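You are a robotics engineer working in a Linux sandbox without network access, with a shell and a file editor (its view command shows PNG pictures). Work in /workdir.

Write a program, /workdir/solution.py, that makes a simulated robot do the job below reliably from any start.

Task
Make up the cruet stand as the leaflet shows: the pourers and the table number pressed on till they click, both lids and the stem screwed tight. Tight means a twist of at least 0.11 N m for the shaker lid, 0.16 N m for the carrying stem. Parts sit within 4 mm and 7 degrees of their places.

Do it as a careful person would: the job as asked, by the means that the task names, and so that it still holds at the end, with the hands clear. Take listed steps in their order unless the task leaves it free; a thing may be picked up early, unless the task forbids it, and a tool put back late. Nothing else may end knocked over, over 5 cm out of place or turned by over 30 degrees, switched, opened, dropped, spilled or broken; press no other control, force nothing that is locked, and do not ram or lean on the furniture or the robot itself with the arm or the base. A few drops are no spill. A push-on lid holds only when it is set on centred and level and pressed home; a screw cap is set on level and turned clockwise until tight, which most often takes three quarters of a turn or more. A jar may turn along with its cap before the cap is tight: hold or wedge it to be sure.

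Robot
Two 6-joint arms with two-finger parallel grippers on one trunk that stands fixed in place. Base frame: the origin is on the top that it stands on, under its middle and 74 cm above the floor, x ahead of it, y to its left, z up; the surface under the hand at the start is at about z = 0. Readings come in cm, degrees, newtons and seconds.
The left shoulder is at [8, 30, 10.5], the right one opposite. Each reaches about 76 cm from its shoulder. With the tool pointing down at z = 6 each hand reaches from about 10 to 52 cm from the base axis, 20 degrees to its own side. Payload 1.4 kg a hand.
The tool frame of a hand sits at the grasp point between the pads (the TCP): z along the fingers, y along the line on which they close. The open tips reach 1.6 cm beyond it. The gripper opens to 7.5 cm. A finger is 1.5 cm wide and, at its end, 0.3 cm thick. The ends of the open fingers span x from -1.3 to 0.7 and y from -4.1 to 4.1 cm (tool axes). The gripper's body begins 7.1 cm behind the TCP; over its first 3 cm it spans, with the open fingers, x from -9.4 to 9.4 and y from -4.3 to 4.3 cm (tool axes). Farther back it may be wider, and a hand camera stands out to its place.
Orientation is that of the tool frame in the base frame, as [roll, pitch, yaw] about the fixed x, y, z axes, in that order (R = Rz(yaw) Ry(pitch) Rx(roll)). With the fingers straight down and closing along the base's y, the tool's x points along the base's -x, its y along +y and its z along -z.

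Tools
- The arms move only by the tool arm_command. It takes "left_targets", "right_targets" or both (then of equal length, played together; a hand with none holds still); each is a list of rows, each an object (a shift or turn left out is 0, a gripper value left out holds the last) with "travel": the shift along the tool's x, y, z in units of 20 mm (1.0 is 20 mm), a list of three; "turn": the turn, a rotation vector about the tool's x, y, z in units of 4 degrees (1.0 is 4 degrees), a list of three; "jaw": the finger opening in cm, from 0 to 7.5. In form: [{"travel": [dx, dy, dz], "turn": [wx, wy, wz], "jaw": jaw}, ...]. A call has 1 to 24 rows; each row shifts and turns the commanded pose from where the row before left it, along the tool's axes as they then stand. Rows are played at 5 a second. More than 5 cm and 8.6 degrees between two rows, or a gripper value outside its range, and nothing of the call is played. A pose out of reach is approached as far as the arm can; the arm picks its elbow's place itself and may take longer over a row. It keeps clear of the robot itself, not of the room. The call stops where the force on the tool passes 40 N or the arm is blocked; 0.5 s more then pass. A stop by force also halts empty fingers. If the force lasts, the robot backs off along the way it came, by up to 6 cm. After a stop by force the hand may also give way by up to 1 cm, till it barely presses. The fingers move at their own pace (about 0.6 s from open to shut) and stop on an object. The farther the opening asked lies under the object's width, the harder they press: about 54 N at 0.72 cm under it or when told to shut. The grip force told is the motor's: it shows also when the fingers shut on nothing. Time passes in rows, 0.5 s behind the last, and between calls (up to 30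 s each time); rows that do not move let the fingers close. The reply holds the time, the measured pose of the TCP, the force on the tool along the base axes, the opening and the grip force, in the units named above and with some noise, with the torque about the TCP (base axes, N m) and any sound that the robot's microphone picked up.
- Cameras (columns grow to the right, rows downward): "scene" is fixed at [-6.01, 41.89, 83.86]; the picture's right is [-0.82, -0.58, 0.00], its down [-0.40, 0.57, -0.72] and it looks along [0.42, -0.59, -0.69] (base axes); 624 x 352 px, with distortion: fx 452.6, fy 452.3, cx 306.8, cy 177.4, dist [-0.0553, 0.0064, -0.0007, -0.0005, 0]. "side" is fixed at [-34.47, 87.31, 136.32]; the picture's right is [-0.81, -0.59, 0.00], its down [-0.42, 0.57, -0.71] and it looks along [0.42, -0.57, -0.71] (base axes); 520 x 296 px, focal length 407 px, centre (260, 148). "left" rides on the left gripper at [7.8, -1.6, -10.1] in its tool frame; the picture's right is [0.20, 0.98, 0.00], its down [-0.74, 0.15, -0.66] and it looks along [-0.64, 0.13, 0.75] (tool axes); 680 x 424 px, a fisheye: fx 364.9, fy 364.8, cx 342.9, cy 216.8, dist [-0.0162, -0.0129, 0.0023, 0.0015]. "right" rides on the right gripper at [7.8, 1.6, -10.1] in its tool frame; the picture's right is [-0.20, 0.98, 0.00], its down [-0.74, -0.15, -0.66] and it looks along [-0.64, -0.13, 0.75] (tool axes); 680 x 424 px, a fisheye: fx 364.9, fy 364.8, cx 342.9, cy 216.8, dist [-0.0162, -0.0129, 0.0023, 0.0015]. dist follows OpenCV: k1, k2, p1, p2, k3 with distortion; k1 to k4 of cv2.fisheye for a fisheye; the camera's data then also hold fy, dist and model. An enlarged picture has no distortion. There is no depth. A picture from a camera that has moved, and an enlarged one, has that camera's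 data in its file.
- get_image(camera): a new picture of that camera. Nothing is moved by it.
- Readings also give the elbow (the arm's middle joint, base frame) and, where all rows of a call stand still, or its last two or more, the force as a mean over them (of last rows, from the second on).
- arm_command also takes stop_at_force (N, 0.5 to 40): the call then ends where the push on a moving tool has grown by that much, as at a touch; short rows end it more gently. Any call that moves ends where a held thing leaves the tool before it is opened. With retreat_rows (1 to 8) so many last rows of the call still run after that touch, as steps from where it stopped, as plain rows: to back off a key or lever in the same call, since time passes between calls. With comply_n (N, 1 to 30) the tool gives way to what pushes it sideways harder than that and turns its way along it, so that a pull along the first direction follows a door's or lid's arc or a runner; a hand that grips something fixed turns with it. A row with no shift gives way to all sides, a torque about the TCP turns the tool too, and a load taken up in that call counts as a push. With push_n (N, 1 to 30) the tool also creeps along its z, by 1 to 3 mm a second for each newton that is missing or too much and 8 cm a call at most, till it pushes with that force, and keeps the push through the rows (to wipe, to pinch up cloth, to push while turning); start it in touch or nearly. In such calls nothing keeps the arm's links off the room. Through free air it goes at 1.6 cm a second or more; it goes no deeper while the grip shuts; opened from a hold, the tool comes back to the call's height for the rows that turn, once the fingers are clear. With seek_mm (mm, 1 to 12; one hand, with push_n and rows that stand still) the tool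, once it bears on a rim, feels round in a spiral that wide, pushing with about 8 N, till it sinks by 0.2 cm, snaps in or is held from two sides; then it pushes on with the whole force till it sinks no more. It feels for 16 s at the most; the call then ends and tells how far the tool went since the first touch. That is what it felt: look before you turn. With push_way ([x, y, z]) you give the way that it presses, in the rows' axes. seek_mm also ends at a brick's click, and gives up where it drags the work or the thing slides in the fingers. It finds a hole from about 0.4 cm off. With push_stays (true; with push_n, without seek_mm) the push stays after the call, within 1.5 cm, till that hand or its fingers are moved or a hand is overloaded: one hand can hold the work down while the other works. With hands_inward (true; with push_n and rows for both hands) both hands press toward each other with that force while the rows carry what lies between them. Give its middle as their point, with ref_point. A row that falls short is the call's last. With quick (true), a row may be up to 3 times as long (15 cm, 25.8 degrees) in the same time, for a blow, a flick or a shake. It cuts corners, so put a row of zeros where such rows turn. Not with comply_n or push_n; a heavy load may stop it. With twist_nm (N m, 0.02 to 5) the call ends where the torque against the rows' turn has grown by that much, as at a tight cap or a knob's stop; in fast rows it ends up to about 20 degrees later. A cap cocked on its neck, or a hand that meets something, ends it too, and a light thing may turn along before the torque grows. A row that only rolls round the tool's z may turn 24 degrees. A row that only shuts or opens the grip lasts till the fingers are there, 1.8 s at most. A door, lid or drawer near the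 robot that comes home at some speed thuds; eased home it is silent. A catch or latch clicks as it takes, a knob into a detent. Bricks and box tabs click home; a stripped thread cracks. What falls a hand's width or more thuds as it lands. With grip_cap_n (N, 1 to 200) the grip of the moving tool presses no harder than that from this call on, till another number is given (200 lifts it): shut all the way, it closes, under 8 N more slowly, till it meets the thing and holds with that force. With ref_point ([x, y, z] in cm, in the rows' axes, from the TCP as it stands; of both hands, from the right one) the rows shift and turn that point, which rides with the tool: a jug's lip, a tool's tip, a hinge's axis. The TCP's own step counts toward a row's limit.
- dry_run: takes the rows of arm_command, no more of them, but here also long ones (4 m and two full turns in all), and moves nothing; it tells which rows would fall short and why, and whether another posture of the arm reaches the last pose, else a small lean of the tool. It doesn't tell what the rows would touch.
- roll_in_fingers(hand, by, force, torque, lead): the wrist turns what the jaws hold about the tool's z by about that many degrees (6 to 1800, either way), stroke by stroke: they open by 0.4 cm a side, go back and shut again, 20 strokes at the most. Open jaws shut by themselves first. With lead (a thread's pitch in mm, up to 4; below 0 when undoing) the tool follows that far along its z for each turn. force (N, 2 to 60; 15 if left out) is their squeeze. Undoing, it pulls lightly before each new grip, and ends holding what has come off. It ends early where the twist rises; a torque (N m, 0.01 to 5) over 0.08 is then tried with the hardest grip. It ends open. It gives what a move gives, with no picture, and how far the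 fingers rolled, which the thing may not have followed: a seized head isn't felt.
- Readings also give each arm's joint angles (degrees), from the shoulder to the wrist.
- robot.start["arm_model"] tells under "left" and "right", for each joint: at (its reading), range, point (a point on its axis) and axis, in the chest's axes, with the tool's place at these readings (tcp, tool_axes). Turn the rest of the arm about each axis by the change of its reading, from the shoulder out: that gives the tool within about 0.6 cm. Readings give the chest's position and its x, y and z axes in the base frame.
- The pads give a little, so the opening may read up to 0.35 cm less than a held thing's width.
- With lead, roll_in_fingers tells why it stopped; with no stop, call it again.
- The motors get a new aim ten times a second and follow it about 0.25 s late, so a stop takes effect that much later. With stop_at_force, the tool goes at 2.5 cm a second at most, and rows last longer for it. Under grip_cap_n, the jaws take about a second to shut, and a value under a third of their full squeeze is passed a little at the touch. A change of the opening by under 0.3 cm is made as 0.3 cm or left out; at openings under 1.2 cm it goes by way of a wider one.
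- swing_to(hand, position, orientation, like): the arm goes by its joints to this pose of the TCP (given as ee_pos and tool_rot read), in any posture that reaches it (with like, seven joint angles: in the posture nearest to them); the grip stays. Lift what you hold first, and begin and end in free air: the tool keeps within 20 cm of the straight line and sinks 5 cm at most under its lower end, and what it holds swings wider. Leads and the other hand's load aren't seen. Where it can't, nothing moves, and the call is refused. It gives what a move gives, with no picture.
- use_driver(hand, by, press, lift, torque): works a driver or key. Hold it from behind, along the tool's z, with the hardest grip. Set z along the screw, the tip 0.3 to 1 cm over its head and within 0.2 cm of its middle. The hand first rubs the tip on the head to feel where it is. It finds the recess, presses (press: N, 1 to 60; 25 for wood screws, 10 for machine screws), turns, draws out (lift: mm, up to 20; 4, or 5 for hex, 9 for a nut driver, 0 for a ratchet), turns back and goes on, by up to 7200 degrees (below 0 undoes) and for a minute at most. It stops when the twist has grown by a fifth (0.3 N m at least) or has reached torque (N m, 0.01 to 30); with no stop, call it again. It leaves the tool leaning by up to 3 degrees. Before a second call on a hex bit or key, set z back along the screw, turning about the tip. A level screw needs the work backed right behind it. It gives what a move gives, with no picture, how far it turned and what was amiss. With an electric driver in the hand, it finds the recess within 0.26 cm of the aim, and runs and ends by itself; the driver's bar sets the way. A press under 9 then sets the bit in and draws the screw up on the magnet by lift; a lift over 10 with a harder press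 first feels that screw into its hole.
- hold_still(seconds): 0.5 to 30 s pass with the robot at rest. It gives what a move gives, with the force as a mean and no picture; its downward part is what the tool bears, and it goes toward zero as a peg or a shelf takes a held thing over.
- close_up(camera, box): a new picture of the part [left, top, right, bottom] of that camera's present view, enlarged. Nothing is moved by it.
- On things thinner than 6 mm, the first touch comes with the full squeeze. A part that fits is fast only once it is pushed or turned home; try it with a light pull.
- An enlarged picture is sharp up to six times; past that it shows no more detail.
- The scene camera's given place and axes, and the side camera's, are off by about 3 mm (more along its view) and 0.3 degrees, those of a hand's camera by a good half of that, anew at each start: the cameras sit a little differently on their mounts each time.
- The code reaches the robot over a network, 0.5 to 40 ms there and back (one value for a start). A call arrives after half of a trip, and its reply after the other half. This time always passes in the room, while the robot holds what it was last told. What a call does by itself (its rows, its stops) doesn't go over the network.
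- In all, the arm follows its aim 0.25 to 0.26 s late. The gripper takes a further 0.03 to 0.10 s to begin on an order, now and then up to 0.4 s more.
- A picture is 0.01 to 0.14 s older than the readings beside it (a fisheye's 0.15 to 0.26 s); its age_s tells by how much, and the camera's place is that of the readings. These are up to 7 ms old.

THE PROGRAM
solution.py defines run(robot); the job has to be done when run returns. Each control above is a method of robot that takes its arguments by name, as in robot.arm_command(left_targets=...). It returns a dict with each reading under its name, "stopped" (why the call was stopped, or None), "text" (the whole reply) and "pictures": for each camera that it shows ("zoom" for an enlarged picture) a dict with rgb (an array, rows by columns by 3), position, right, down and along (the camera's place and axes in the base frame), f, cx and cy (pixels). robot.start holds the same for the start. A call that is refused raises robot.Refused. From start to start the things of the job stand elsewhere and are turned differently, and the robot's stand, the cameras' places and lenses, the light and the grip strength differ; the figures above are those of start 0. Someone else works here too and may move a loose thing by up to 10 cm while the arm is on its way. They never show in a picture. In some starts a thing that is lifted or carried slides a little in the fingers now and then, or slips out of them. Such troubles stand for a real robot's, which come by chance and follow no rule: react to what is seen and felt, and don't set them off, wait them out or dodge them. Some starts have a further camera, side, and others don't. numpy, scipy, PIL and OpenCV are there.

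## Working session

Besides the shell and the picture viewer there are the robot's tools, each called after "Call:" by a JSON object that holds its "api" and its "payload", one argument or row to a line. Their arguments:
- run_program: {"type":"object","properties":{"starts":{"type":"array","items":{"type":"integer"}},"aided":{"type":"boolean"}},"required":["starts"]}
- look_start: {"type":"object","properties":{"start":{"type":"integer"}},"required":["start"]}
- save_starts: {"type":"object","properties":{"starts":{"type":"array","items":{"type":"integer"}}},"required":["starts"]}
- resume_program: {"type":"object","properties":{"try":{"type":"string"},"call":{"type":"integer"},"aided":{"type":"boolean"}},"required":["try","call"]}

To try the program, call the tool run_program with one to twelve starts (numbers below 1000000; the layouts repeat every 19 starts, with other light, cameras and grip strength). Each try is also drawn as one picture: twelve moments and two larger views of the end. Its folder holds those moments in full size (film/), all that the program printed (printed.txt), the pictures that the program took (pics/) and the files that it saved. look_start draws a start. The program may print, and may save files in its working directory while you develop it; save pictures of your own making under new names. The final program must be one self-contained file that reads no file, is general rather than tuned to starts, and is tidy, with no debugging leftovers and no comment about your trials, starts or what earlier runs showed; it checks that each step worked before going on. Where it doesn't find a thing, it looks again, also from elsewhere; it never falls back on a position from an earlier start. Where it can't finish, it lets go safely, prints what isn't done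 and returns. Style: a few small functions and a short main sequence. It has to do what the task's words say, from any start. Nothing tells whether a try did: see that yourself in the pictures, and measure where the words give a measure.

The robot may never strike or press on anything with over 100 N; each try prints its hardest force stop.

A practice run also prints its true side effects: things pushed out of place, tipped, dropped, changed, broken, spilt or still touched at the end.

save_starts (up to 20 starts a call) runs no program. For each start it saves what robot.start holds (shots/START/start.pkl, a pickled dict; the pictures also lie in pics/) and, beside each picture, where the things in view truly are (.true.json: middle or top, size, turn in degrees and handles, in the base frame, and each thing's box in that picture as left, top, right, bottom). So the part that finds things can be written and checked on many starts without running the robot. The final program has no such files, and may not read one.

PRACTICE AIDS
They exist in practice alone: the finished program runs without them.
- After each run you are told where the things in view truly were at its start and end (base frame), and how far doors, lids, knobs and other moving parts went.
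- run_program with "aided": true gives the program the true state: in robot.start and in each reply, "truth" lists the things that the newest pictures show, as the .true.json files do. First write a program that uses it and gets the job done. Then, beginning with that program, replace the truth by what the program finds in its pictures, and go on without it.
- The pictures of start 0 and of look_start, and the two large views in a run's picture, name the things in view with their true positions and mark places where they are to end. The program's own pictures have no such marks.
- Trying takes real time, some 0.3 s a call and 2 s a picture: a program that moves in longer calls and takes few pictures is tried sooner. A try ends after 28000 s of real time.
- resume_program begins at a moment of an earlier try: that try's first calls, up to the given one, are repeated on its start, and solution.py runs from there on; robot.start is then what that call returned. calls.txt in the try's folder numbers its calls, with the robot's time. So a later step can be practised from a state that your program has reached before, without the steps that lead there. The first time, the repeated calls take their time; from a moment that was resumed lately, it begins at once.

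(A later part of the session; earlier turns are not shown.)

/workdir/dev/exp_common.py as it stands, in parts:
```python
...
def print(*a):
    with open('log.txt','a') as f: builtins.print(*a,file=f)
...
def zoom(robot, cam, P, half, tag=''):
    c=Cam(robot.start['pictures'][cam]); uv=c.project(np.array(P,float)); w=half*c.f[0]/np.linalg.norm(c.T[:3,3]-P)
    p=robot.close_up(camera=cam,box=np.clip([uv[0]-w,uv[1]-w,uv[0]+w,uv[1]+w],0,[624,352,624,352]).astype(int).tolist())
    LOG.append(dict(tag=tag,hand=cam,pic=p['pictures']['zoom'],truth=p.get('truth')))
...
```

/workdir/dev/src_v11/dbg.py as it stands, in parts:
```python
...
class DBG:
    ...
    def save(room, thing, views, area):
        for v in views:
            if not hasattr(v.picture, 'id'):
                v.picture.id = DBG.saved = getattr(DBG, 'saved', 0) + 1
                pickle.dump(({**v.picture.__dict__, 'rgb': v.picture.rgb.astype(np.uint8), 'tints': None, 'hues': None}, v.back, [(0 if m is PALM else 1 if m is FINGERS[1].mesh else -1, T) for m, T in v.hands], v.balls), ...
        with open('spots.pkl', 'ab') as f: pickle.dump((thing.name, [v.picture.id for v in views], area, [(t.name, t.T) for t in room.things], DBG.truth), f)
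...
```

View /workdir/runs/028_start170/film.png

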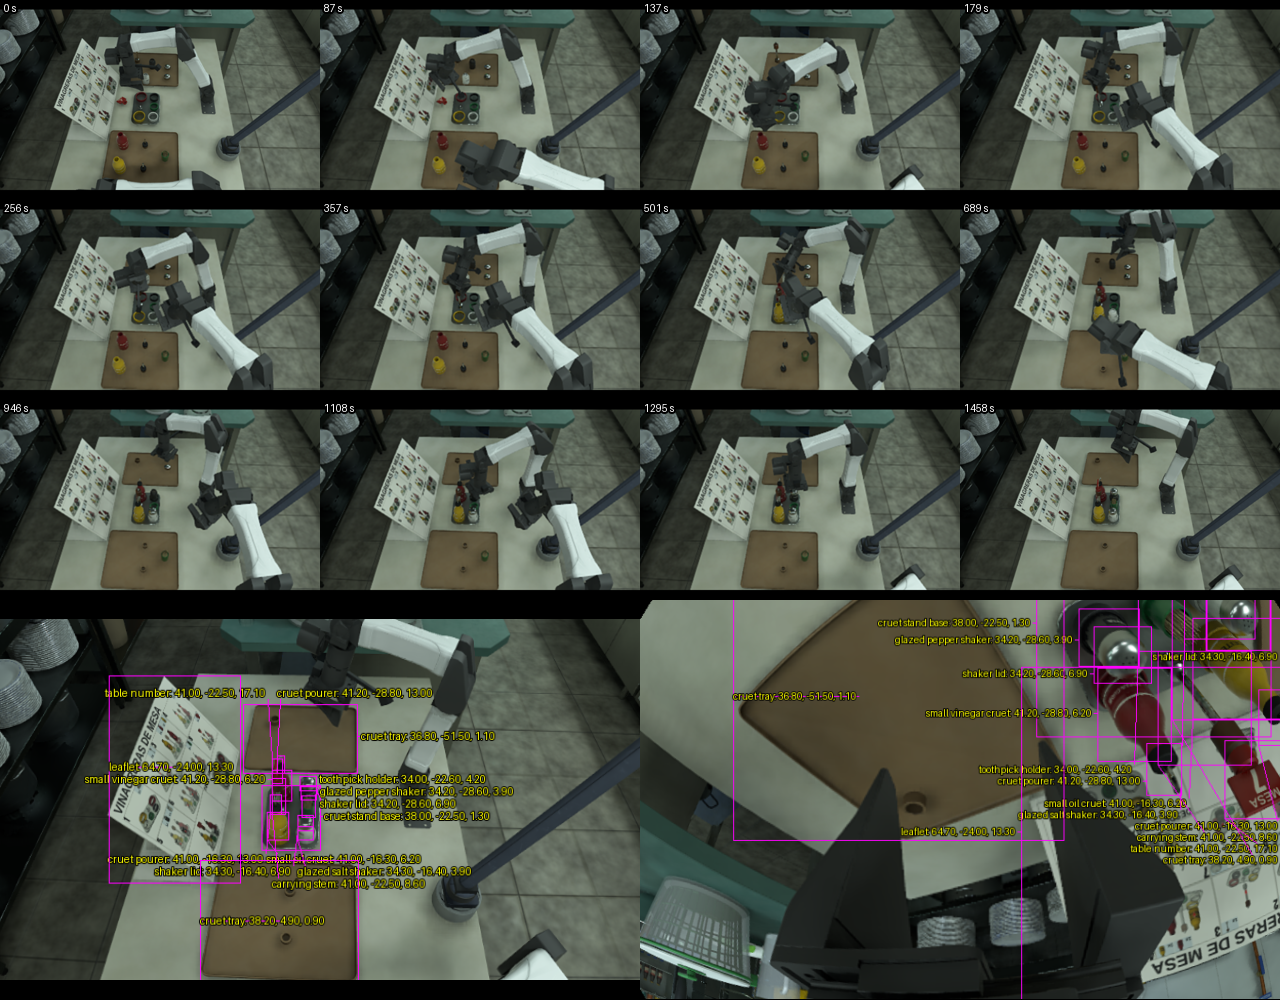

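View /workdir/tmp/m.png

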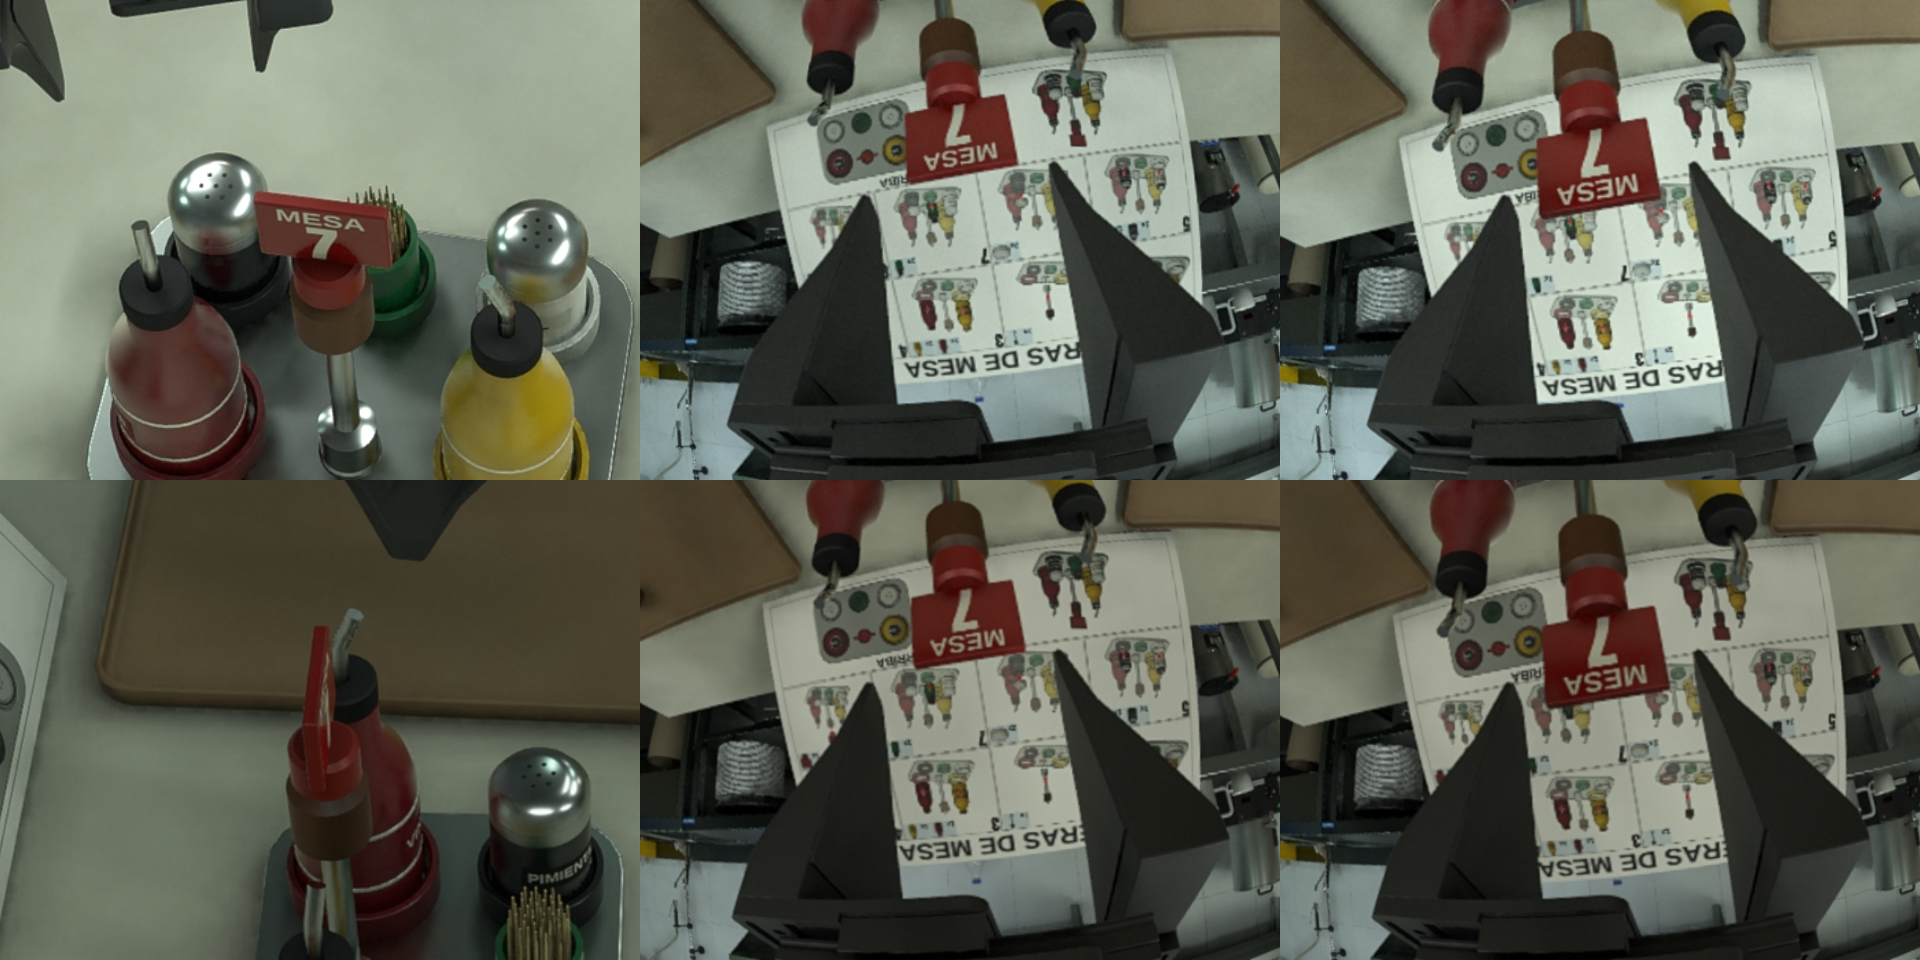

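```bash
cd /workdir && md5sum solution.py dev/final_v11.py && wc -l solution.py && ls && ls start0/pics
```

```text
c16afdb78d1dcfc1e1eefab659f74577  solution.py
c16afdb78d1dcfc1e1eefab659f74577  dev/final_v11.py
1672 solution.py
__pycache__
build.sh
dev
final.py
mont.py
pics
runs
shots
solution.py
src
start0
tmp
000_left.json
000_left.png
000_right.json
000_right.png
000_scene.json
000_scene.png
000_side.json
000_side.png
```

```bash
cd /workdir && ls runs | tail -15 && ls runs/028_start170 && ls runs/028_start170/pics | head -30 && ls dev | head -80 && ls dev/*.md 2>/dev/null
```

```text
027_start157
027_start158
027_start159
028_start160
028_start161
028_start162
028_start163
028_start164
028_start165
028_start166
028_start167
028_start168
028_start169
028_start170
028_start171
calls.txt
film
film.png
pics
printed.txt
solution.py
000_left.json
000_left.png
000_right.json
000_right.png
000_scene.json
000_scene.png
000_side.json
000_side.png
001_zoom.json
001_zoom.png
002_zoom.json
002_zoom.png
008_left.json
008_left.png
010_left.json
010_left.png
012_right.json
012_right.png
015_right.json
015_right.png
016_zoom.json
016_zoom.png
017_zoom.json
017_zoom.png
018_zoom.json
018_zoom.png
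022_left.json
022_left.png
023_right.json
023_right.png
e1.py
e2.py
e3.py
e4.py
ed.py
err.pkl
exp_common.py
final_v11.py
final_v8.py
fit.py
geo.py
geofit.py
kin0.py
lib.py
mesh.py
mock.py
shapefit.py
shapes0.py
src_v1
src_v10
src_v11
src_v2
src_v3
src_v4
src_v5
src_v6
src_v7
src_v8
src_v9
t.py
t2.py
tr.py
```

View /workdir/start0/pics/000_scene.png

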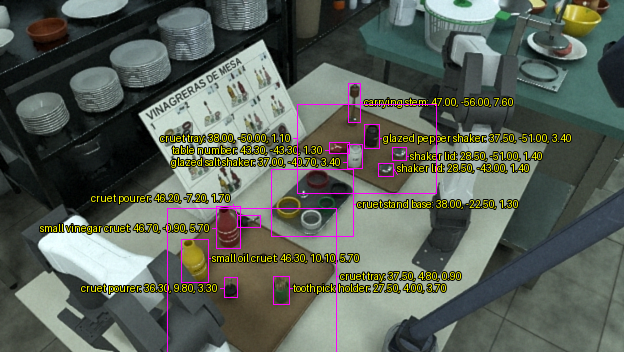

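```bash
cd /workdir; echo ----; ls pics | head -40; echo; cat runs/028_start17*/printed.txt | head
```

```text
----
a.png
jaws.png
```

```bash
cd /workdir && ls runs | head -40; ls runs/001*/pics runs/002*/pics 2>/dev/null | head -60
```

```text
002_start1
003_start0
004_start6
004_start8
005_start11
005_start12
005_start6
006_start6
007_start6
008_start6
009_start6
010_start6
011_start6
012_start6
013_start4
013_start6
013_start8
014_start19
014_start22
014_start29
014_start31
014_start33
014_start34
014_start36
014_start37
015_start38
015_start40
015_start41
015_start52
016_start40
017_start52
018_start52
019_start57
019_start60
019_start61
019_start64
019_start67
019_start71
020_start77
020_start78
runs/002_start1/pics:
000_left.json
000_left.png
000_right.json
000_right.png
000_scene.json
000_scene.png
000_side.json
000_side.png
```

```bash
cd /workdir && ls runs/003_start0/pics runs/004_start6/pics | head -60; ls tmp | grep -i leaf
```

```text
runs/003_start0/pics:
000_left.json
000_left.png
000_right.json
000_right.png
000_scene.json
000_scene.png
000_side.json
000_side.png
001_zoom.json
001_zoom.png
002_zoom.json
002_zoom.png
003_zoom.json
003_zoom.png
004_zoom.json
004_zoom.png
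005_zoom.json
005_zoom.png
006_zoom.json
006_zoom.png
007_zoom.json
007_zoom.png
008_zoom.json
008_zoom.png
009_right.json
009_right.png
010_zoom.json
010_zoom.png

runs/004_start6/pics:
000_left.json
000_left.png
000_right.json
000_right.png
000_scene.json
000_scene.png
000_side.json
000_side.png
003_right.json
003_right.png
004_zoom.json
004_zoom.png
007_right.json
007_right.png
008_zoom.json
008_zoom.png
010_right.json
010_right.png
011_zoom.json
011_zoom.png
013_right.json
013_right.png
014_zoom.json
014_zoom.png
016_right.json
016_right.png
017_zoom.json
017_zoom.png
020_right.json
```

```bash
cd /workdir && python3 - <<'E'
from PIL import Image
import glob
fs=sorted(glob.glob('runs/003_start0/pics/*zoom.png'))
ims=[Image.open(f).convert('RGB') for f in fs]
print([(f[-12:],i.size) for f,i in zip(fs,ims)])
W=640;H=480
m=Image.new('RGB',(W*3,H*3))
for k,i in enumerate(ims[:9]):
    i=i.copy(); i.thumbnail((W,H)); m.paste(i,((k%3)*W,(k//3)*H))
m.save('tmp/leaf_check.png')
E
```

```text
[('001_zoom.png', (624, 350)), ('002_zoom.png', (624, 350)), ('003_zoom.png', (624, 350)), ('004_zoom.png', (624, 350)), ('005_zoom.png', (624, 350)), ('006_zoom.png', (624, 350)), ('007_zoom.png', (624, 350)), ('008_zoom.png', (624, 350)), ('010_zoom.png', (680, 680))]
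```

View /workdir/tmp/leaf_check.png

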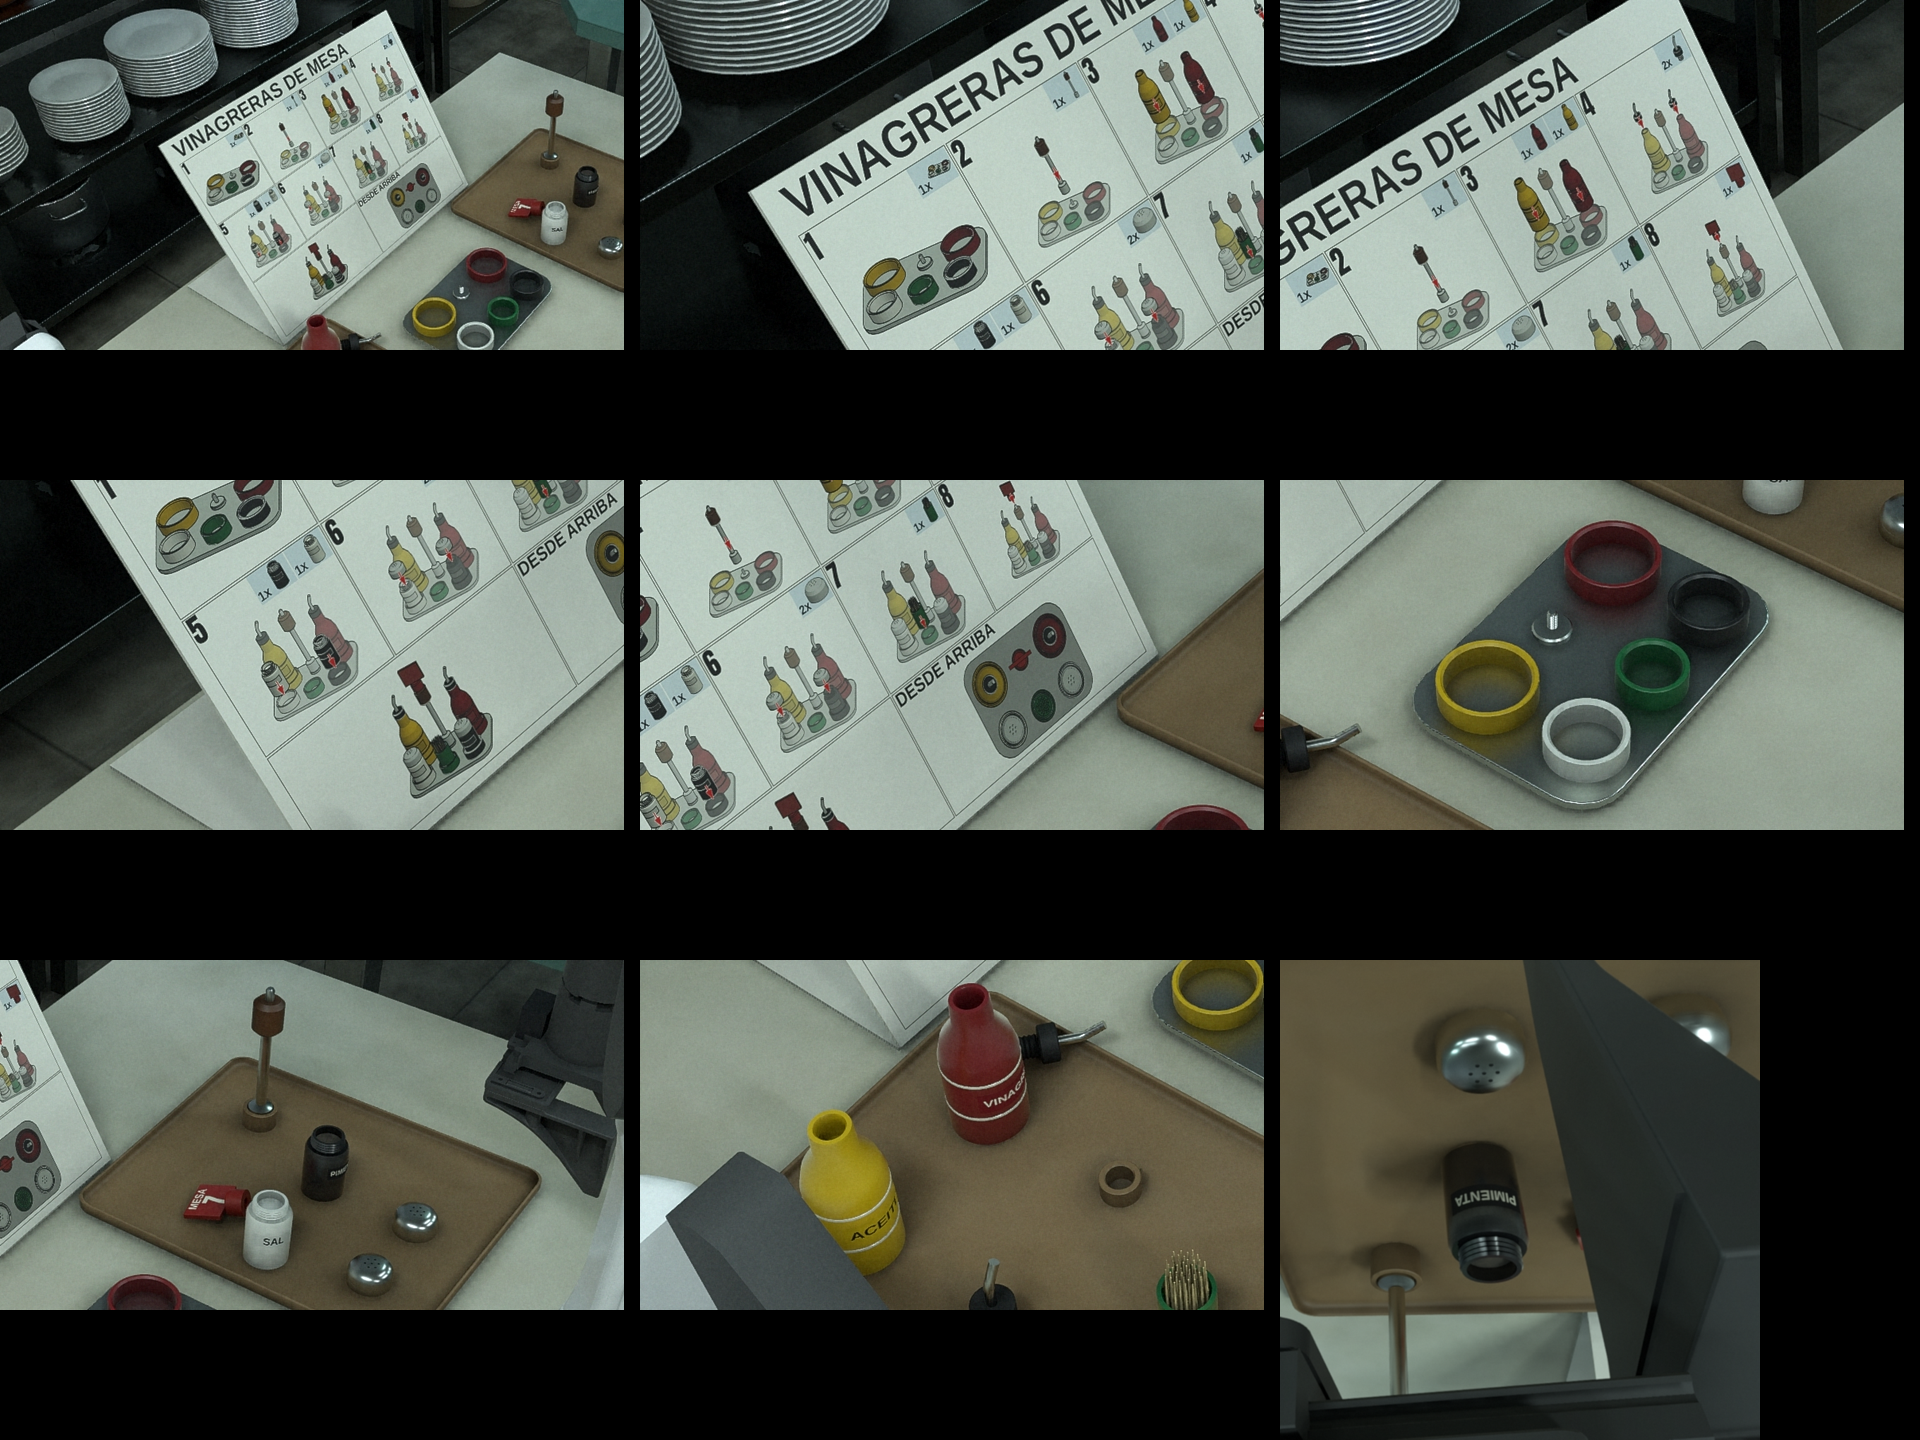

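```bash
cd /workdir && wc -l src/* && grep -n -i "spout\|yaw" src/m7_task.py src/m5_plan.py src/m4_world.py src/m6_find.py | head -60; echo; cat shots/0/pics/000_scene.true.json 2>/dev/null | head -60; ls shots | head -30
```

```text
   100 src/dbg.py
   145 src/m1_geo.py
   154 src/m2_shapes.py
   192 src/m3_see.py
   341 src/m4_world.py
   259 src/m5_plan.py
   200 src/m6_find.py
   272 src/m7_hands.py
   129 src/m8_task.py
    51 src/x1.py
    34 src/x2.py
    10 src/x3.py
    53 src/x_resume.py
  1940 total
src/m5_plan.py:118:    """Tool poses in a part's frame, by lean and yaw. If it lies at pose T, one yaw closes the fingers level."""
src/m5_plan.py:119:    height, depth, _, yaws = part.shape.grip
src/m5_plan.py:120:    yaws = yaws + heading(T[2]) * (len(yaws) > 2)
src/m5_plan.py:121:    return shift(z=height) @ leaning(yaws, np.reshape(leans, (-1, 1))) @ shift(-.15, 0, -depth)
src/m5_plan.py:149:    yaw, lean, far, sideways = np.array(list(choices)).T
src/m5_plan.py:150:    tools, in_view = leaning(yaw, lean), far[:, None] * unit(GAZE + sideways[:, None] * X)
src/m5_plan.py:188:    """For tool poses by lean and yaw, the cost of pressing or screwing from each, and the stroke to screw with."""
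src/m5_plan.py:202:    """By arm, lean and yaw, the ways to take or leave a part at a seat among these things, the other arm at home."""
src/m5_plan.py:238:        for yaw in range(0, 360 if lean % 180 else 180 if part.shape.turns else 1, 30):
src/m5_plan.py:239:            yield Seat(room.table, shift(*place[:2]) @ spin(Z, yaw) @ resting(part.shape, lean)[0])
src/m6_find.py:79:    """By yaw, the best score and pose on a square grid of a thing that rests with that tilt.
src/m6_find.py:90:    for yaw in np.arange(0, turns or 1, max(np.degrees(1.5 * step / radius), turn)) - turns / 2 if free.any() else ():
src/m6_find.py:91:        poses, maps = frame(np.eye(3), places) @ spin(Z, yaw) @ rest, np.zeros((2, len(scenes), len(places)))

{"time_s": 0.0, "things": [{"name": "cruet stand base", "centre": [38.0, -22.5, 1.3], "size": [20.0, 14.0, 2.6], "yaw": -90.0, "tilt": 0, "foot_top_z": [0.0, 2.6], "box": [271, 169, 353, 236]}, {"name": "small oil cruet", "centre": [46.3, 10.1, 5.7], "size": [4.8, 4.8, 10.6], "yaw": -88.0, "tilt": 0, "foot_top_z": [0.4, 11.0], "box": [181, 239, 208, 282]}, {"name": "small vinegar cruet", "centre": [46.7, -0.9, 5.7], "size": [4.8, 4.8, 10.6], "yaw": -88.0, "tilt": 0, "foot_top_z": [0.4, 11.0], "box": [216, 206, 240, 248]}, {"name": "glazed salt shaker", "centre": [37.0, -40.7, 3.4], "size": [3.8, 3.8, 6.0], "yaw": -134.0, "tilt": 0, "foot_top_z": [0.4, 6.4], "box": [347, 144, 362, 168]}, {"name": "glazed pepper shaker", "centre": [37.5, -51.0, 3.4], "size": [3.8, 3.8, 6.0], "yaw": -90.0, "tilt": 0, "foot_top_z": [0.4, 6.4], "box": [364, 124, 379, 148]}, {"name": "toothpick holder", "centre": [27.5, 4.0, 3.7], "size": [3.2, 3.2, 6.6], "yaw": -88.0, "tilt": 0, "foot_top_z": [0.4, 7.0], "box": [273, 276, 289, 304]}, {"name": "cruet pourer", "centre":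 [36.3, 9.8, 3.3], "size": [2.5, 2.5, 5.6], "yaw": -88.0, "tilt": 0, "foot_top_z": [0.5, 6.1], "box": [224, 277, 237, 297]}, {"name": "cruet pourer", "centre": [46.2, -7.2, 1.7], "size": [2.5, 2.5, 5.6], "yaw": 49.0, "tilt": 90, "foot_top_z": [0.4, 2.9], "box": [237, 215, 260, 227]}, {"name": "shaker lid", "centre": [28.5, -43.0, 1.4], "size": [3.8, 3.8, 1.9], "yaw": -90.0, "tilt": 0, "foot_top_z": [0.4, 2.3], "box": [378, 163, 393, 176]}, {"name": "shaker lid", "centre": [28.5, -51.0, 1.4], "size": [3.8, 3.8, 1.9], "yaw": -90.0, "tilt": 0, "foot_top_z": [0.4, 2.3], "box": [392, 147, 406, 160]}, {"name": "carrying stem", "centre": [47.0, -56.0, 7.6], "size": [2.8, 2.8, 14.3], "yaw": -90.0, "tilt": 0, "foot_top_z": [0.4, 14.7], "box": [348, 83, 360, 122]}, {"name": "table number", "centre": [43.3, -43.3, 1.3], "size": [4.4, 2.4, 5.0], "yaw": 104.0, "tilt": 105, "foot_top_z": [-0.5, 3.1], "box": [329, 142, 349, 153]}, {"name": "cruet tray", "centre": [38.0, -50.0, 1.1], "size": [27.0, 32.0, 2.2], "yaw": -90.0, "tilt": 0, "foot_top_z": [0.0, 2.2], "box": [297, 104, 436, 193]}, {"name": "cruet tray", "centre": [37.5, 4.8, 0.9], "size": [27.0, 32.0, 1.8], "yaw": -88.0, "tilt": 0, "foot_top_z": [0.0, 1.8], "box": [167, 208, 336, 362]}, {"name": "spray arm tray", "centre": [30.0, 20.5, -24.4], "size": [27.0, 32.0, 1.2], "yaw": -90.0, "tilt": 0, "foot_top_z": [-25.0, -23.8]}]}0
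1
10
11
12
13
14
15
16
17
18
2
3
4
5
6
7
8
9grep: src/m7_task.py: No such file or directory
```

```bash
cd /workdir && cat src/m7_task.py
```

```text
cat: src/m7_task.py: No such file or directory
```

```bash
cd /workdir && cat src/m8_task.py src/m7_hands.py
```

```text
# ---------------------------------------------------------------- the job

def steps(things):
    """The parts and their seats, in the leaflet's order."""
    stand, stem = things['stand'], things['stem']

    def in_ring(colour):
        return Seat(stand, shift(*RINGS[colour][:2], .9), 1.6)

    yield stem, Seat(stand, shift(*STUD, 1.45), 1.15, press=12, twist=.3, thread=1450)
    yield things['oil cruet'], in_ring('yellow')
    yield things['vinegar cruet'], in_ring('red')
    for pourer, below in ('first pourer', 'oil cruet'), ('second pourer', 'vinegar cruet'):
        yield things[pourer], Seat(things[below], shift(z=9.15), 1.45, press=24)
    yield things['salt shaker'], in_ring('white')
    yield things['pepper shaker'], in_ring('black')
    for lid, below in ('first lid', 'salt shaker'), ('second lid', 'pepper shaker'):
        yield things[lid], Seat(things[below], shift(z=4.95), 1.1, press=27, twist=.11, thread=540)
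    yield things['toothpick holder'], in_ring('green')
    yield things['table number'], Seat(stem, shift(z=13.1), 1.2, press=24)


def attempt(room, plan, part):
    """Bring a part that is in the fingers to its seat, fasten it and let go. Tells whether it sits there."""
    arm, seat = plan.arm, plan.seat
    if arm.held:
        align(room, plan, part)
        set_down(arm, part, seat)
    try:
        if seat.twist:
            screw(room, plan, part)
        elif seat.press:
            click(plan, part)
    finally:
        if arm.jaw < part.shape.grip.width + .5:
            let_go(arm, part)
    if not seat.press:
        part.loosen((1, 1, 0), .15)
        confirm(room, arm, part)
    DBG.show('done', arm, part, seat.on)  # dbg
    return seated(part, seat, 2) if seat.twist else bool(seat.press) or seated(part, seat)


def take_stock(room, part):
    """Look for whatever has gone missing, and for a part that has not shown yet."""
    for thing in sorted(room.things, key=lambda thing: len(thing.chain())):
        if thing.misses > 1 and (thing.shape.grip or thing.shape is STAND) and thing.parent not in room.arms:
            find_again(room, thing)
    if part not in room.things:
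        find_again(room, part)
    if part not in room.things:
        raise Trouble('it was not found')


def mount(room, part, seat, later=()):
    """Get a part fast on its seat, trying again after whatever goes wrong. Gives the reason if it can't be done.
    If its turn only comes later, it is at most moved to a handier place."""
    plan, reason = None, 'it does not stay in its place'
    for arm in room.arms:
        arm.shy, arm.mishaps = 0, []
    for _ in range(3 if later else 9):
        try:
            take_stock(room, part)
            if not (plan and plan.arm.held):
                if tilt(part.T) > 45 or part.parent is room.table and room.arms[0].mishaps:
                    inspect(room, part)
                plan = plan_move(room, part, seat, later)
                if later and (plan.seat.on is not room.table or plan.cost > 70):
                    return None
                fetch(room, plan, part)
            if attempt(room, plan, part) and plan.seat is seat:
                return part.put(seat.on, seat.local, .2, (.02, .02, .03) if seat.press else (.09, .09, .02))
            if later:
                return None
        except (Trouble, room.robot.Refused) as trouble:
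            reason = str(trouble)
            for arm in room.arms:
                arm.mishaps.append(arm.T)
            DBG.trouble(room, trouble)  # dbg
    if plan and plan.arm.held:
        put_back(room, plan, part)
    return reason


def put_back(room, plan, part):
    """Lay a part that is still in the fingers down where it was taken from."""
    for _ in range(3):
        if plan.arm.held:
            with suppress(Trouble, room.robot.Refused):
                attempt(room, plan._replace(place=plan.pick, seat=Seat(room.table, plan.pick @ part.local)), part)


def lay_out(room, things):
    """While the stand is bare, move the parts that lie where they could hardly be taken later."""
    future = {name: copy(thing) for name, thing in things.items()}
    for part, seat in steps(future):
        if tilt(part.T) > 45:
            mount(room, things[part.name], seat, list(future.values()))
        part.parent, part.local = seat.on, seat.local


def make_up(room):
    """Do the leaflet's steps, and tell of each that can't be done."""
    things = survey(room)
    lay_out(room, things)
    for part, seat in steps(things):
        if any(arm.held for arm in room.arms):
            reason = 'a hand is not free'
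        elif things['stand'] not in seat.on.chain():
            reason = f'the {seat.on.name} is not on the stand'
        else:
            reason = mount(room, part, seat)
        if reason:
            print(f'Not done: the {part.name} ({reason})')
    DBG.things = things  # dbg


def run(robot):
    robot = DBG.wrap(robot)  # dbg
    room = Room(robot)
    DBG.room = room  # dbg
    try:
        make_up(room)
    except (Trouble, robot.Refused) as trouble:
        print(f'Not done: the whole cruet stand ({trouble})')
    for arm in room.arms:
        with suppress(Trouble, robot.Refused):
            travel(room, arm, arm.home)
    DBG.final(room)  # dbg
# ---------------------------------------------------------------- picking and placing

COLLAR_GRIPPED = 2.22  # Jaws that read wider on a standing pourer have caught the socket under it too.


def nearest(part, T, local, like):
    """Of the tool poses that hold a part at pose T, however it is turned about its axis, the one most like another."""
    tools = T @ spin(Z, [0, 180] if part.shape.turns else np.arange(360)) @ local
    return tools[np.sum(tools[:, :3, :3] * like[:3, :3], (1, 2)).argmax()]


def grasp_on(part, plan, like):
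    return nearest(part, part.T, grasps(part, plan.lean)[0, 0], like)


def seated(part, seat, slack=1):
    off = inv(seat_pose(seat)) @ part.T
    return length(off[:3, 3]) < .4 * slack and tilt(off) < 6 * slack


def pictures(room, arm, at):
    """A point as seen by the working hand, the other hand and the fixed camera."""
    views = (arm.camera, None), (room.other(arm).camera, at), (room.scene, at)
    return [(camera, picture) for camera, point in views if (picture := room.snap(camera, point))]


def watch(room, thing, shots):
    """Correct the belief by pictures. Gives how much of a thing each of them shows."""
    looks = [room.look(camera, picture=picture) for camera, picture in shots]
    return [look[thing] for look in looks if thing in look] or [0]


def unsettle(room, thing, doubt):
    """Allow for a thing having slid on the table or in the fingers, and for the arm being off."""
    if thing.parent in room.things:
        thing.loosen(0, (.03, .03, 0))
        unsettle(room, thing.parent, doubt)
    elif thing.parent in room.arms:
        thing.loosen(doubt * np.array([.7, 7, 3 * bool(thing.shape.turns)]), doubt * np.array([.6, .05, .6]),
                     thing.parent.T)
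        thing.parent.drift(0, 1.3 * doubt)
    elif lying(thing.T):
        thing.loosen((doubt, doubt, 4 * doubt), (doubt, doubt, .1 * doubt))
    else:
        thing.loosen((0, 0, 4 * doubt * bool(thing.shape.turns)), (doubt, doubt, 0))


def confirm(room, arm, thing, at=None):
    """Make sure that a thing is still about where it was, or as it was in the fingers.
    That it has moved is believed only where this explains the pictures clearly better."""
    shots = pictures(room, arm, middle(thing.shape, thing.T) if at is None else at)
    before, trials = room.belief.state(), []
    for doubt, order in (.2, shots), (1, shots), (1, shots[::-1]):
        room.belief.restore(before)
        unsettle(room, thing, doubt)
        shares = watch(room, thing, order)
        trials.append((np.mean(shares) - .07 * doubt, max(shares), room.belief.state()))
        DBG.log('  confirm', thing.name, doubt, np.round(shares, 2), DBG.err(thing))  # dbg
        if min(shares) > .3 and np.mean(shares) > .38:
            break
    _, best, after = max(trials, key=score)
    room.belief.restore(after if best > .22 else before)
    if best <= .22 and thing is not arm.held:
        raise Missing(thing)


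def close_on(room, plan, part, like):
    """Bring the open hand round a part, looking on the way, and shut it."""
    arm = plan.arm
    travel(room, arm, coming(grasp_on(part, plan, like), [5])[0])
    room.look(arm.camera)
    for _ in range(3):
        tool = grasp_on(part, plan, like)
        arm.settle(coming(tool, [3])[0], way_in(tool))
        if room.look(arm.camera).get(part, 1) < .2:
            confirm(room, arm, part)
        miss = change(arm.T, coming(grasp_on(part, plan, like), [3])[0])
        DBG.log('  hover', part.name, DBG.err(part), 'miss', miss, 'sd', np.sqrt(np.diag(part.doubt(arm))))  # dbg
        if length(miss[3:]) < .25:
            break
    shut(arm, part, grasp_on(part, plan, like))


def shut(arm, part, tool):
    arm.line(tool)
    arm.grip(0)
    DBG.log('  gripped', part.name, arm.jaw, arm.reply[arm.name + '_grasp_force'], DBG.err(part))  # dbg
    if not -.6 < arm.jaw - part.shape.grip.width < .1:
        let_go(arm, part)
        raise Missing(part)


def lift(room, arm, part):
    for thing in room.things:
        if thing.parent is part and thing.name == 'socket':
            thing.attach(room.table)
    part.attach(arm)
    arm.held = part
    part.loosen(2, .15)
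    part.constrain(arm, lambda T: np.r_[apply(T, part.shape.grip.height * Z)[1], T[1, 2]], (.04, .015))
    arm.drift(3)
    arm.line(shift(z=3.5) @ arm.T)
    room.look(arm.camera)


def inspect(room, part):
    """Go near a part that has toppled or gone astray, and see just how it lies."""
    cost, tools, *_ = holds(room, room.things, part, Seat(room.table, part.T))
    k = np.unravel_index(cost.argmin(), cost.shape)
    if cost[k] < np.inf:
        room.arms[k[0]].grip(7.5)
        travel(room, room.arms[k[0]], coming(tools[k], [5])[0], short=4)
    find_again(room, part)
    confirm(room, room.arms[k[0]], part)


def fetch(room, plan, part):
    """Take hold of a part, and lift it unless it already is where it is to be fastened."""
    arm, planned = plan.arm, part.T
    there = plan.seat.press and seated(part, plan.seat, 2.5)
    like = plan.place if there else plan.pick
    DBG.log('PLAN', part.name, '%.1f' % plan.cost, plan.arm.name, plan.lean, plan.sweep, plan.seat.on.name, *plan.seat.local[:3, 2:].T)  # dbg
    arm.grip(opening(part))
    travel(room, arm, coming(like, [5])[0], short=6)
    confirm(room, arm, part)
    if length(part.T[:3, 3] - planned[:3, 3]) > 1.5:
        raise Trouble(f'the {part.name} has moved')
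    close_on(room, plan, part, like)
    if there:
        return
    if part.shape is POURER and not lying(part.T) and arm.jaw > COLLAR_GRIPPED:
        arm.grip(opening(part))
        shut(arm, part, shift(z=.25) @ arm.T)
    lift(room, arm, part)


def align(room, plan, part):
    """Hold a part just over its seat, watched by the other hand."""
    arm, helper, seat = plan.arm, room.other(plan.arm), plan.seat

    def aim(height):
        return nearest(part, seat_pose(seat, seat.depth + height), inv(part.local), plan.place)

    travel(room, arm, aim(2.5), short=5)
    if seat.on is room.table:
        return travel(room, arm, aim(1))
    mouth = seat_pose(seat, seat.depth)
    busy = [aim(1), *turned(aim(0), mouth, np.linspace(0, plan.sweep, 4))]
    with suppress(Trouble):
        travel(room, helper, viewpoint(room, helper, mouth[:3, 3] + Z, busy), may_ask=False)
    DBG.log('  helper', helper.name, helper.q, apply(inv(helper.camera.T), mouth[:3, 3]), helper.shy)  # dbg
    room.look(helper.camera)
    confirm(room, arm, seat.on, mouth[:3, 3])
    travel(room, arm, aim(2.5))
    confirm(room, arm, part, mouth[:3, 3] + 2 * Z)
    for _ in range(4):
        arm.settle(aim(.7), -Z)
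        shares = watch(room, part, pictures(room, arm, mouth[:3, 3] + Z))
        if max(shares) < .3 or min(shares) < .12:
            confirm(room, arm, part, mouth[:3, 3] + Z)
        off = inv(seat_pose(seat, seat.depth)) @ part.T
        DBG.log('  align', part.name, DBG.err(part), '|', DBG.err(seat.on), 'off', off[:3, 3], 'tilt %.1f' % tilt(off), 'sd', np.sqrt(np.diag(part.doubt(seat.on))))  # dbg
        if length(off[:2, 3]) < .08 and tilt(off) < 1.5 and length(change(arm.T, aim(.7))[:3]) < 2.5:
            break


def turned(tool, axis, angle):
    """A tool's pose after a clockwise turn about the plumb line through a pose."""
    return shift(*axis[:3, 3]) @ spin(Z, -angle) @ shift(*-axis[:3, 3]) @ tool


def lower(arm, part, seat):
    """Lower a part till it bears. Gives how high over its seat it has come to rest."""
    arm.line(shift(z=seat_pose(seat)[2, 3] - part.T[2, 3]) @ arm.T, pace=.3, press=0)
    arm.line(arm.T, pivot=part.T, press=4)
    DBG.log('  down', part.name, '%.2f' % (part.T[2, 3] - seat_pose(seat)[2, 3]), DBG.err(part), arm.reply[arm.name + '_force'])  # dbg
    return part.T[2, 3] - seat_pose(seat)[2, 3]


def set_down(arm, part, seat):
    """Put a part into its seat. While it catches on the rim, try again a little to the side, in a widening spiral."""
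    arm.heard, over = '', arm.T
    for k in itertools.count(1):
        height = lower(arm, part, seat)
        if not seat.depth or -.45 < height < seat.depth / 2 + .27:
            break
        arm.line(arm.T, press=0)
        arm.line(shift(z=1.5 + max(seat.depth - height, 0)) @ arm.T)
        if k > 5 or not 0 < height < seat.depth + .5:
            arm.drift(0, .5)
            part.loosen(0, (0, 0, max(height - seat.depth, 0)))
            raise Trouble(f'the {part.name} did not go into its place')
        arm.settle(shift(*apply(spin(Z, 137 * k), .1 * k ** .5 * X)) @ over, -Z)
    arm.held = None
    part.attach(seat.on)
    part.loosen((1.5, 1.5, 0), .15)
    if seat.press:
        part.constrain(seat.on, lambda T: np.r_[T[:2, 3] - seat.local[:2, 3], T[:2, 2]], (.08, .08, .03, .03))


def let_go(arm, part):
    arm.line(arm.T, press=0)
    arm.grip(opening(part))
    arm.line(coming(arm.T, [5])[0], pace=1)


# ---------------------------------------------------------------- fastening

def click(plan, part):
    """Press a part on, harder and harder, till it is heard to click."""
    arm = plan.arm
    for force in range(8, 37, 4):
        if 'snap' not in arm.heard:
            arm.line(arm.T, pivot=part.T, press=force)
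            DBG.show('pushed %d' % force, arm, part, plan.seat.on)  # dbg
    if 'snap' not in arm.heard:
        raise Trouble(f'the {part.name} did not click')


def stroke(plan, part, angle):
    """Turn a part under a light press. Tells whether the twist stopped the hand."""
    arm = plan.arm
    arm.line(arm.T, pivot=part.T, press=10)
    stopped = arm.line(turned(arm.T, part.T, angle), turn=angle / 18, pivot=part.T, press=10, twist_nm=.3)
    DBG.show('turned %s' % stopped, arm, part, plan.seat.on)  # dbg
    return 'torque' in (stopped or '')


def wedged_stroke(plan, part):
    """Turn a lid while its shaker is jammed against the floor and the side of its ring. Gives the mean twist.
    The push to the side eases off when the hand goes along with it, for then the shaker is tipping."""
    arm, seat, twists = plan.arm, plan.seat, []
    start, centre = arm.T, middle(part.shape, part.T)
    inwards = unit((seat.on.parent.T[:3, 3] - centre) * [1, 1, 0])
    for angle in 0, *[plan.sweep / 4] * 4:
        tipped = (apply(arm.T @ inv(start), centre) - centre) @ inwards
        way = np.interp(tipped, [.2, .7], [.27, 0]) * inwards - Z
        arm.line(turned(arm.T, part.T, angle), pivot=part.T, press=seat.press, way=way)
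        twists.append(arm.reply[arm.name + '_moment'][2])
        DBG.show('  wedge step %.2f' % tipped, arm, part, seat.on)  # dbg
    DBG.show('wedged %s' % twists, arm, part, seat.on)  # dbg
    return np.mean(twists[1:])


def regrip(room, plan, part):
    """Open the fingers, turn them back round a part and shut them again."""
    arm = plan.arm
    arm.line(arm.T, press=0)
    arm.grip(part.shape.grip.width + 1.2)
    back = heading((grasp_on(part, plan, plan.place) @ inv(arm.T))[:3, 0])
    arm.line(turned(arm.T, part.T, -back), turn=7.5, pivot=part.T)
    part.loosen(0, (0, 0, .05))
    if part.shape is LID:
        part.parent.loosen(0, (.08, .08, 0))
    room.look(arm.camera)
    shut(arm, part, grasp_on(part, plan, plan.place))


def screw(room, plan, part):
    """Turn a part clockwise, stroke by stroke, till it has met the seat's twist again and again."""
    met = 0
    for gone in range(0, plan.seat.thread + 720, plan.sweep):
        if part.shape is not LID:
            met = (met + .5) * stroke(plan, part, 30 if met else plan.sweep)
        elif gone + plan.sweep > plan.seat.thread - 40:
            met += min(plan.sweep, 45) / 75 * (wedged_stroke(plan, part) > plan.seat.twist)
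        else:
            stroke(plan, part, plan.sweep)
        if met >= 1:
            return
        regrip(room, plan, part)
    raise Trouble(f'the {part.name} did not get tight')
```

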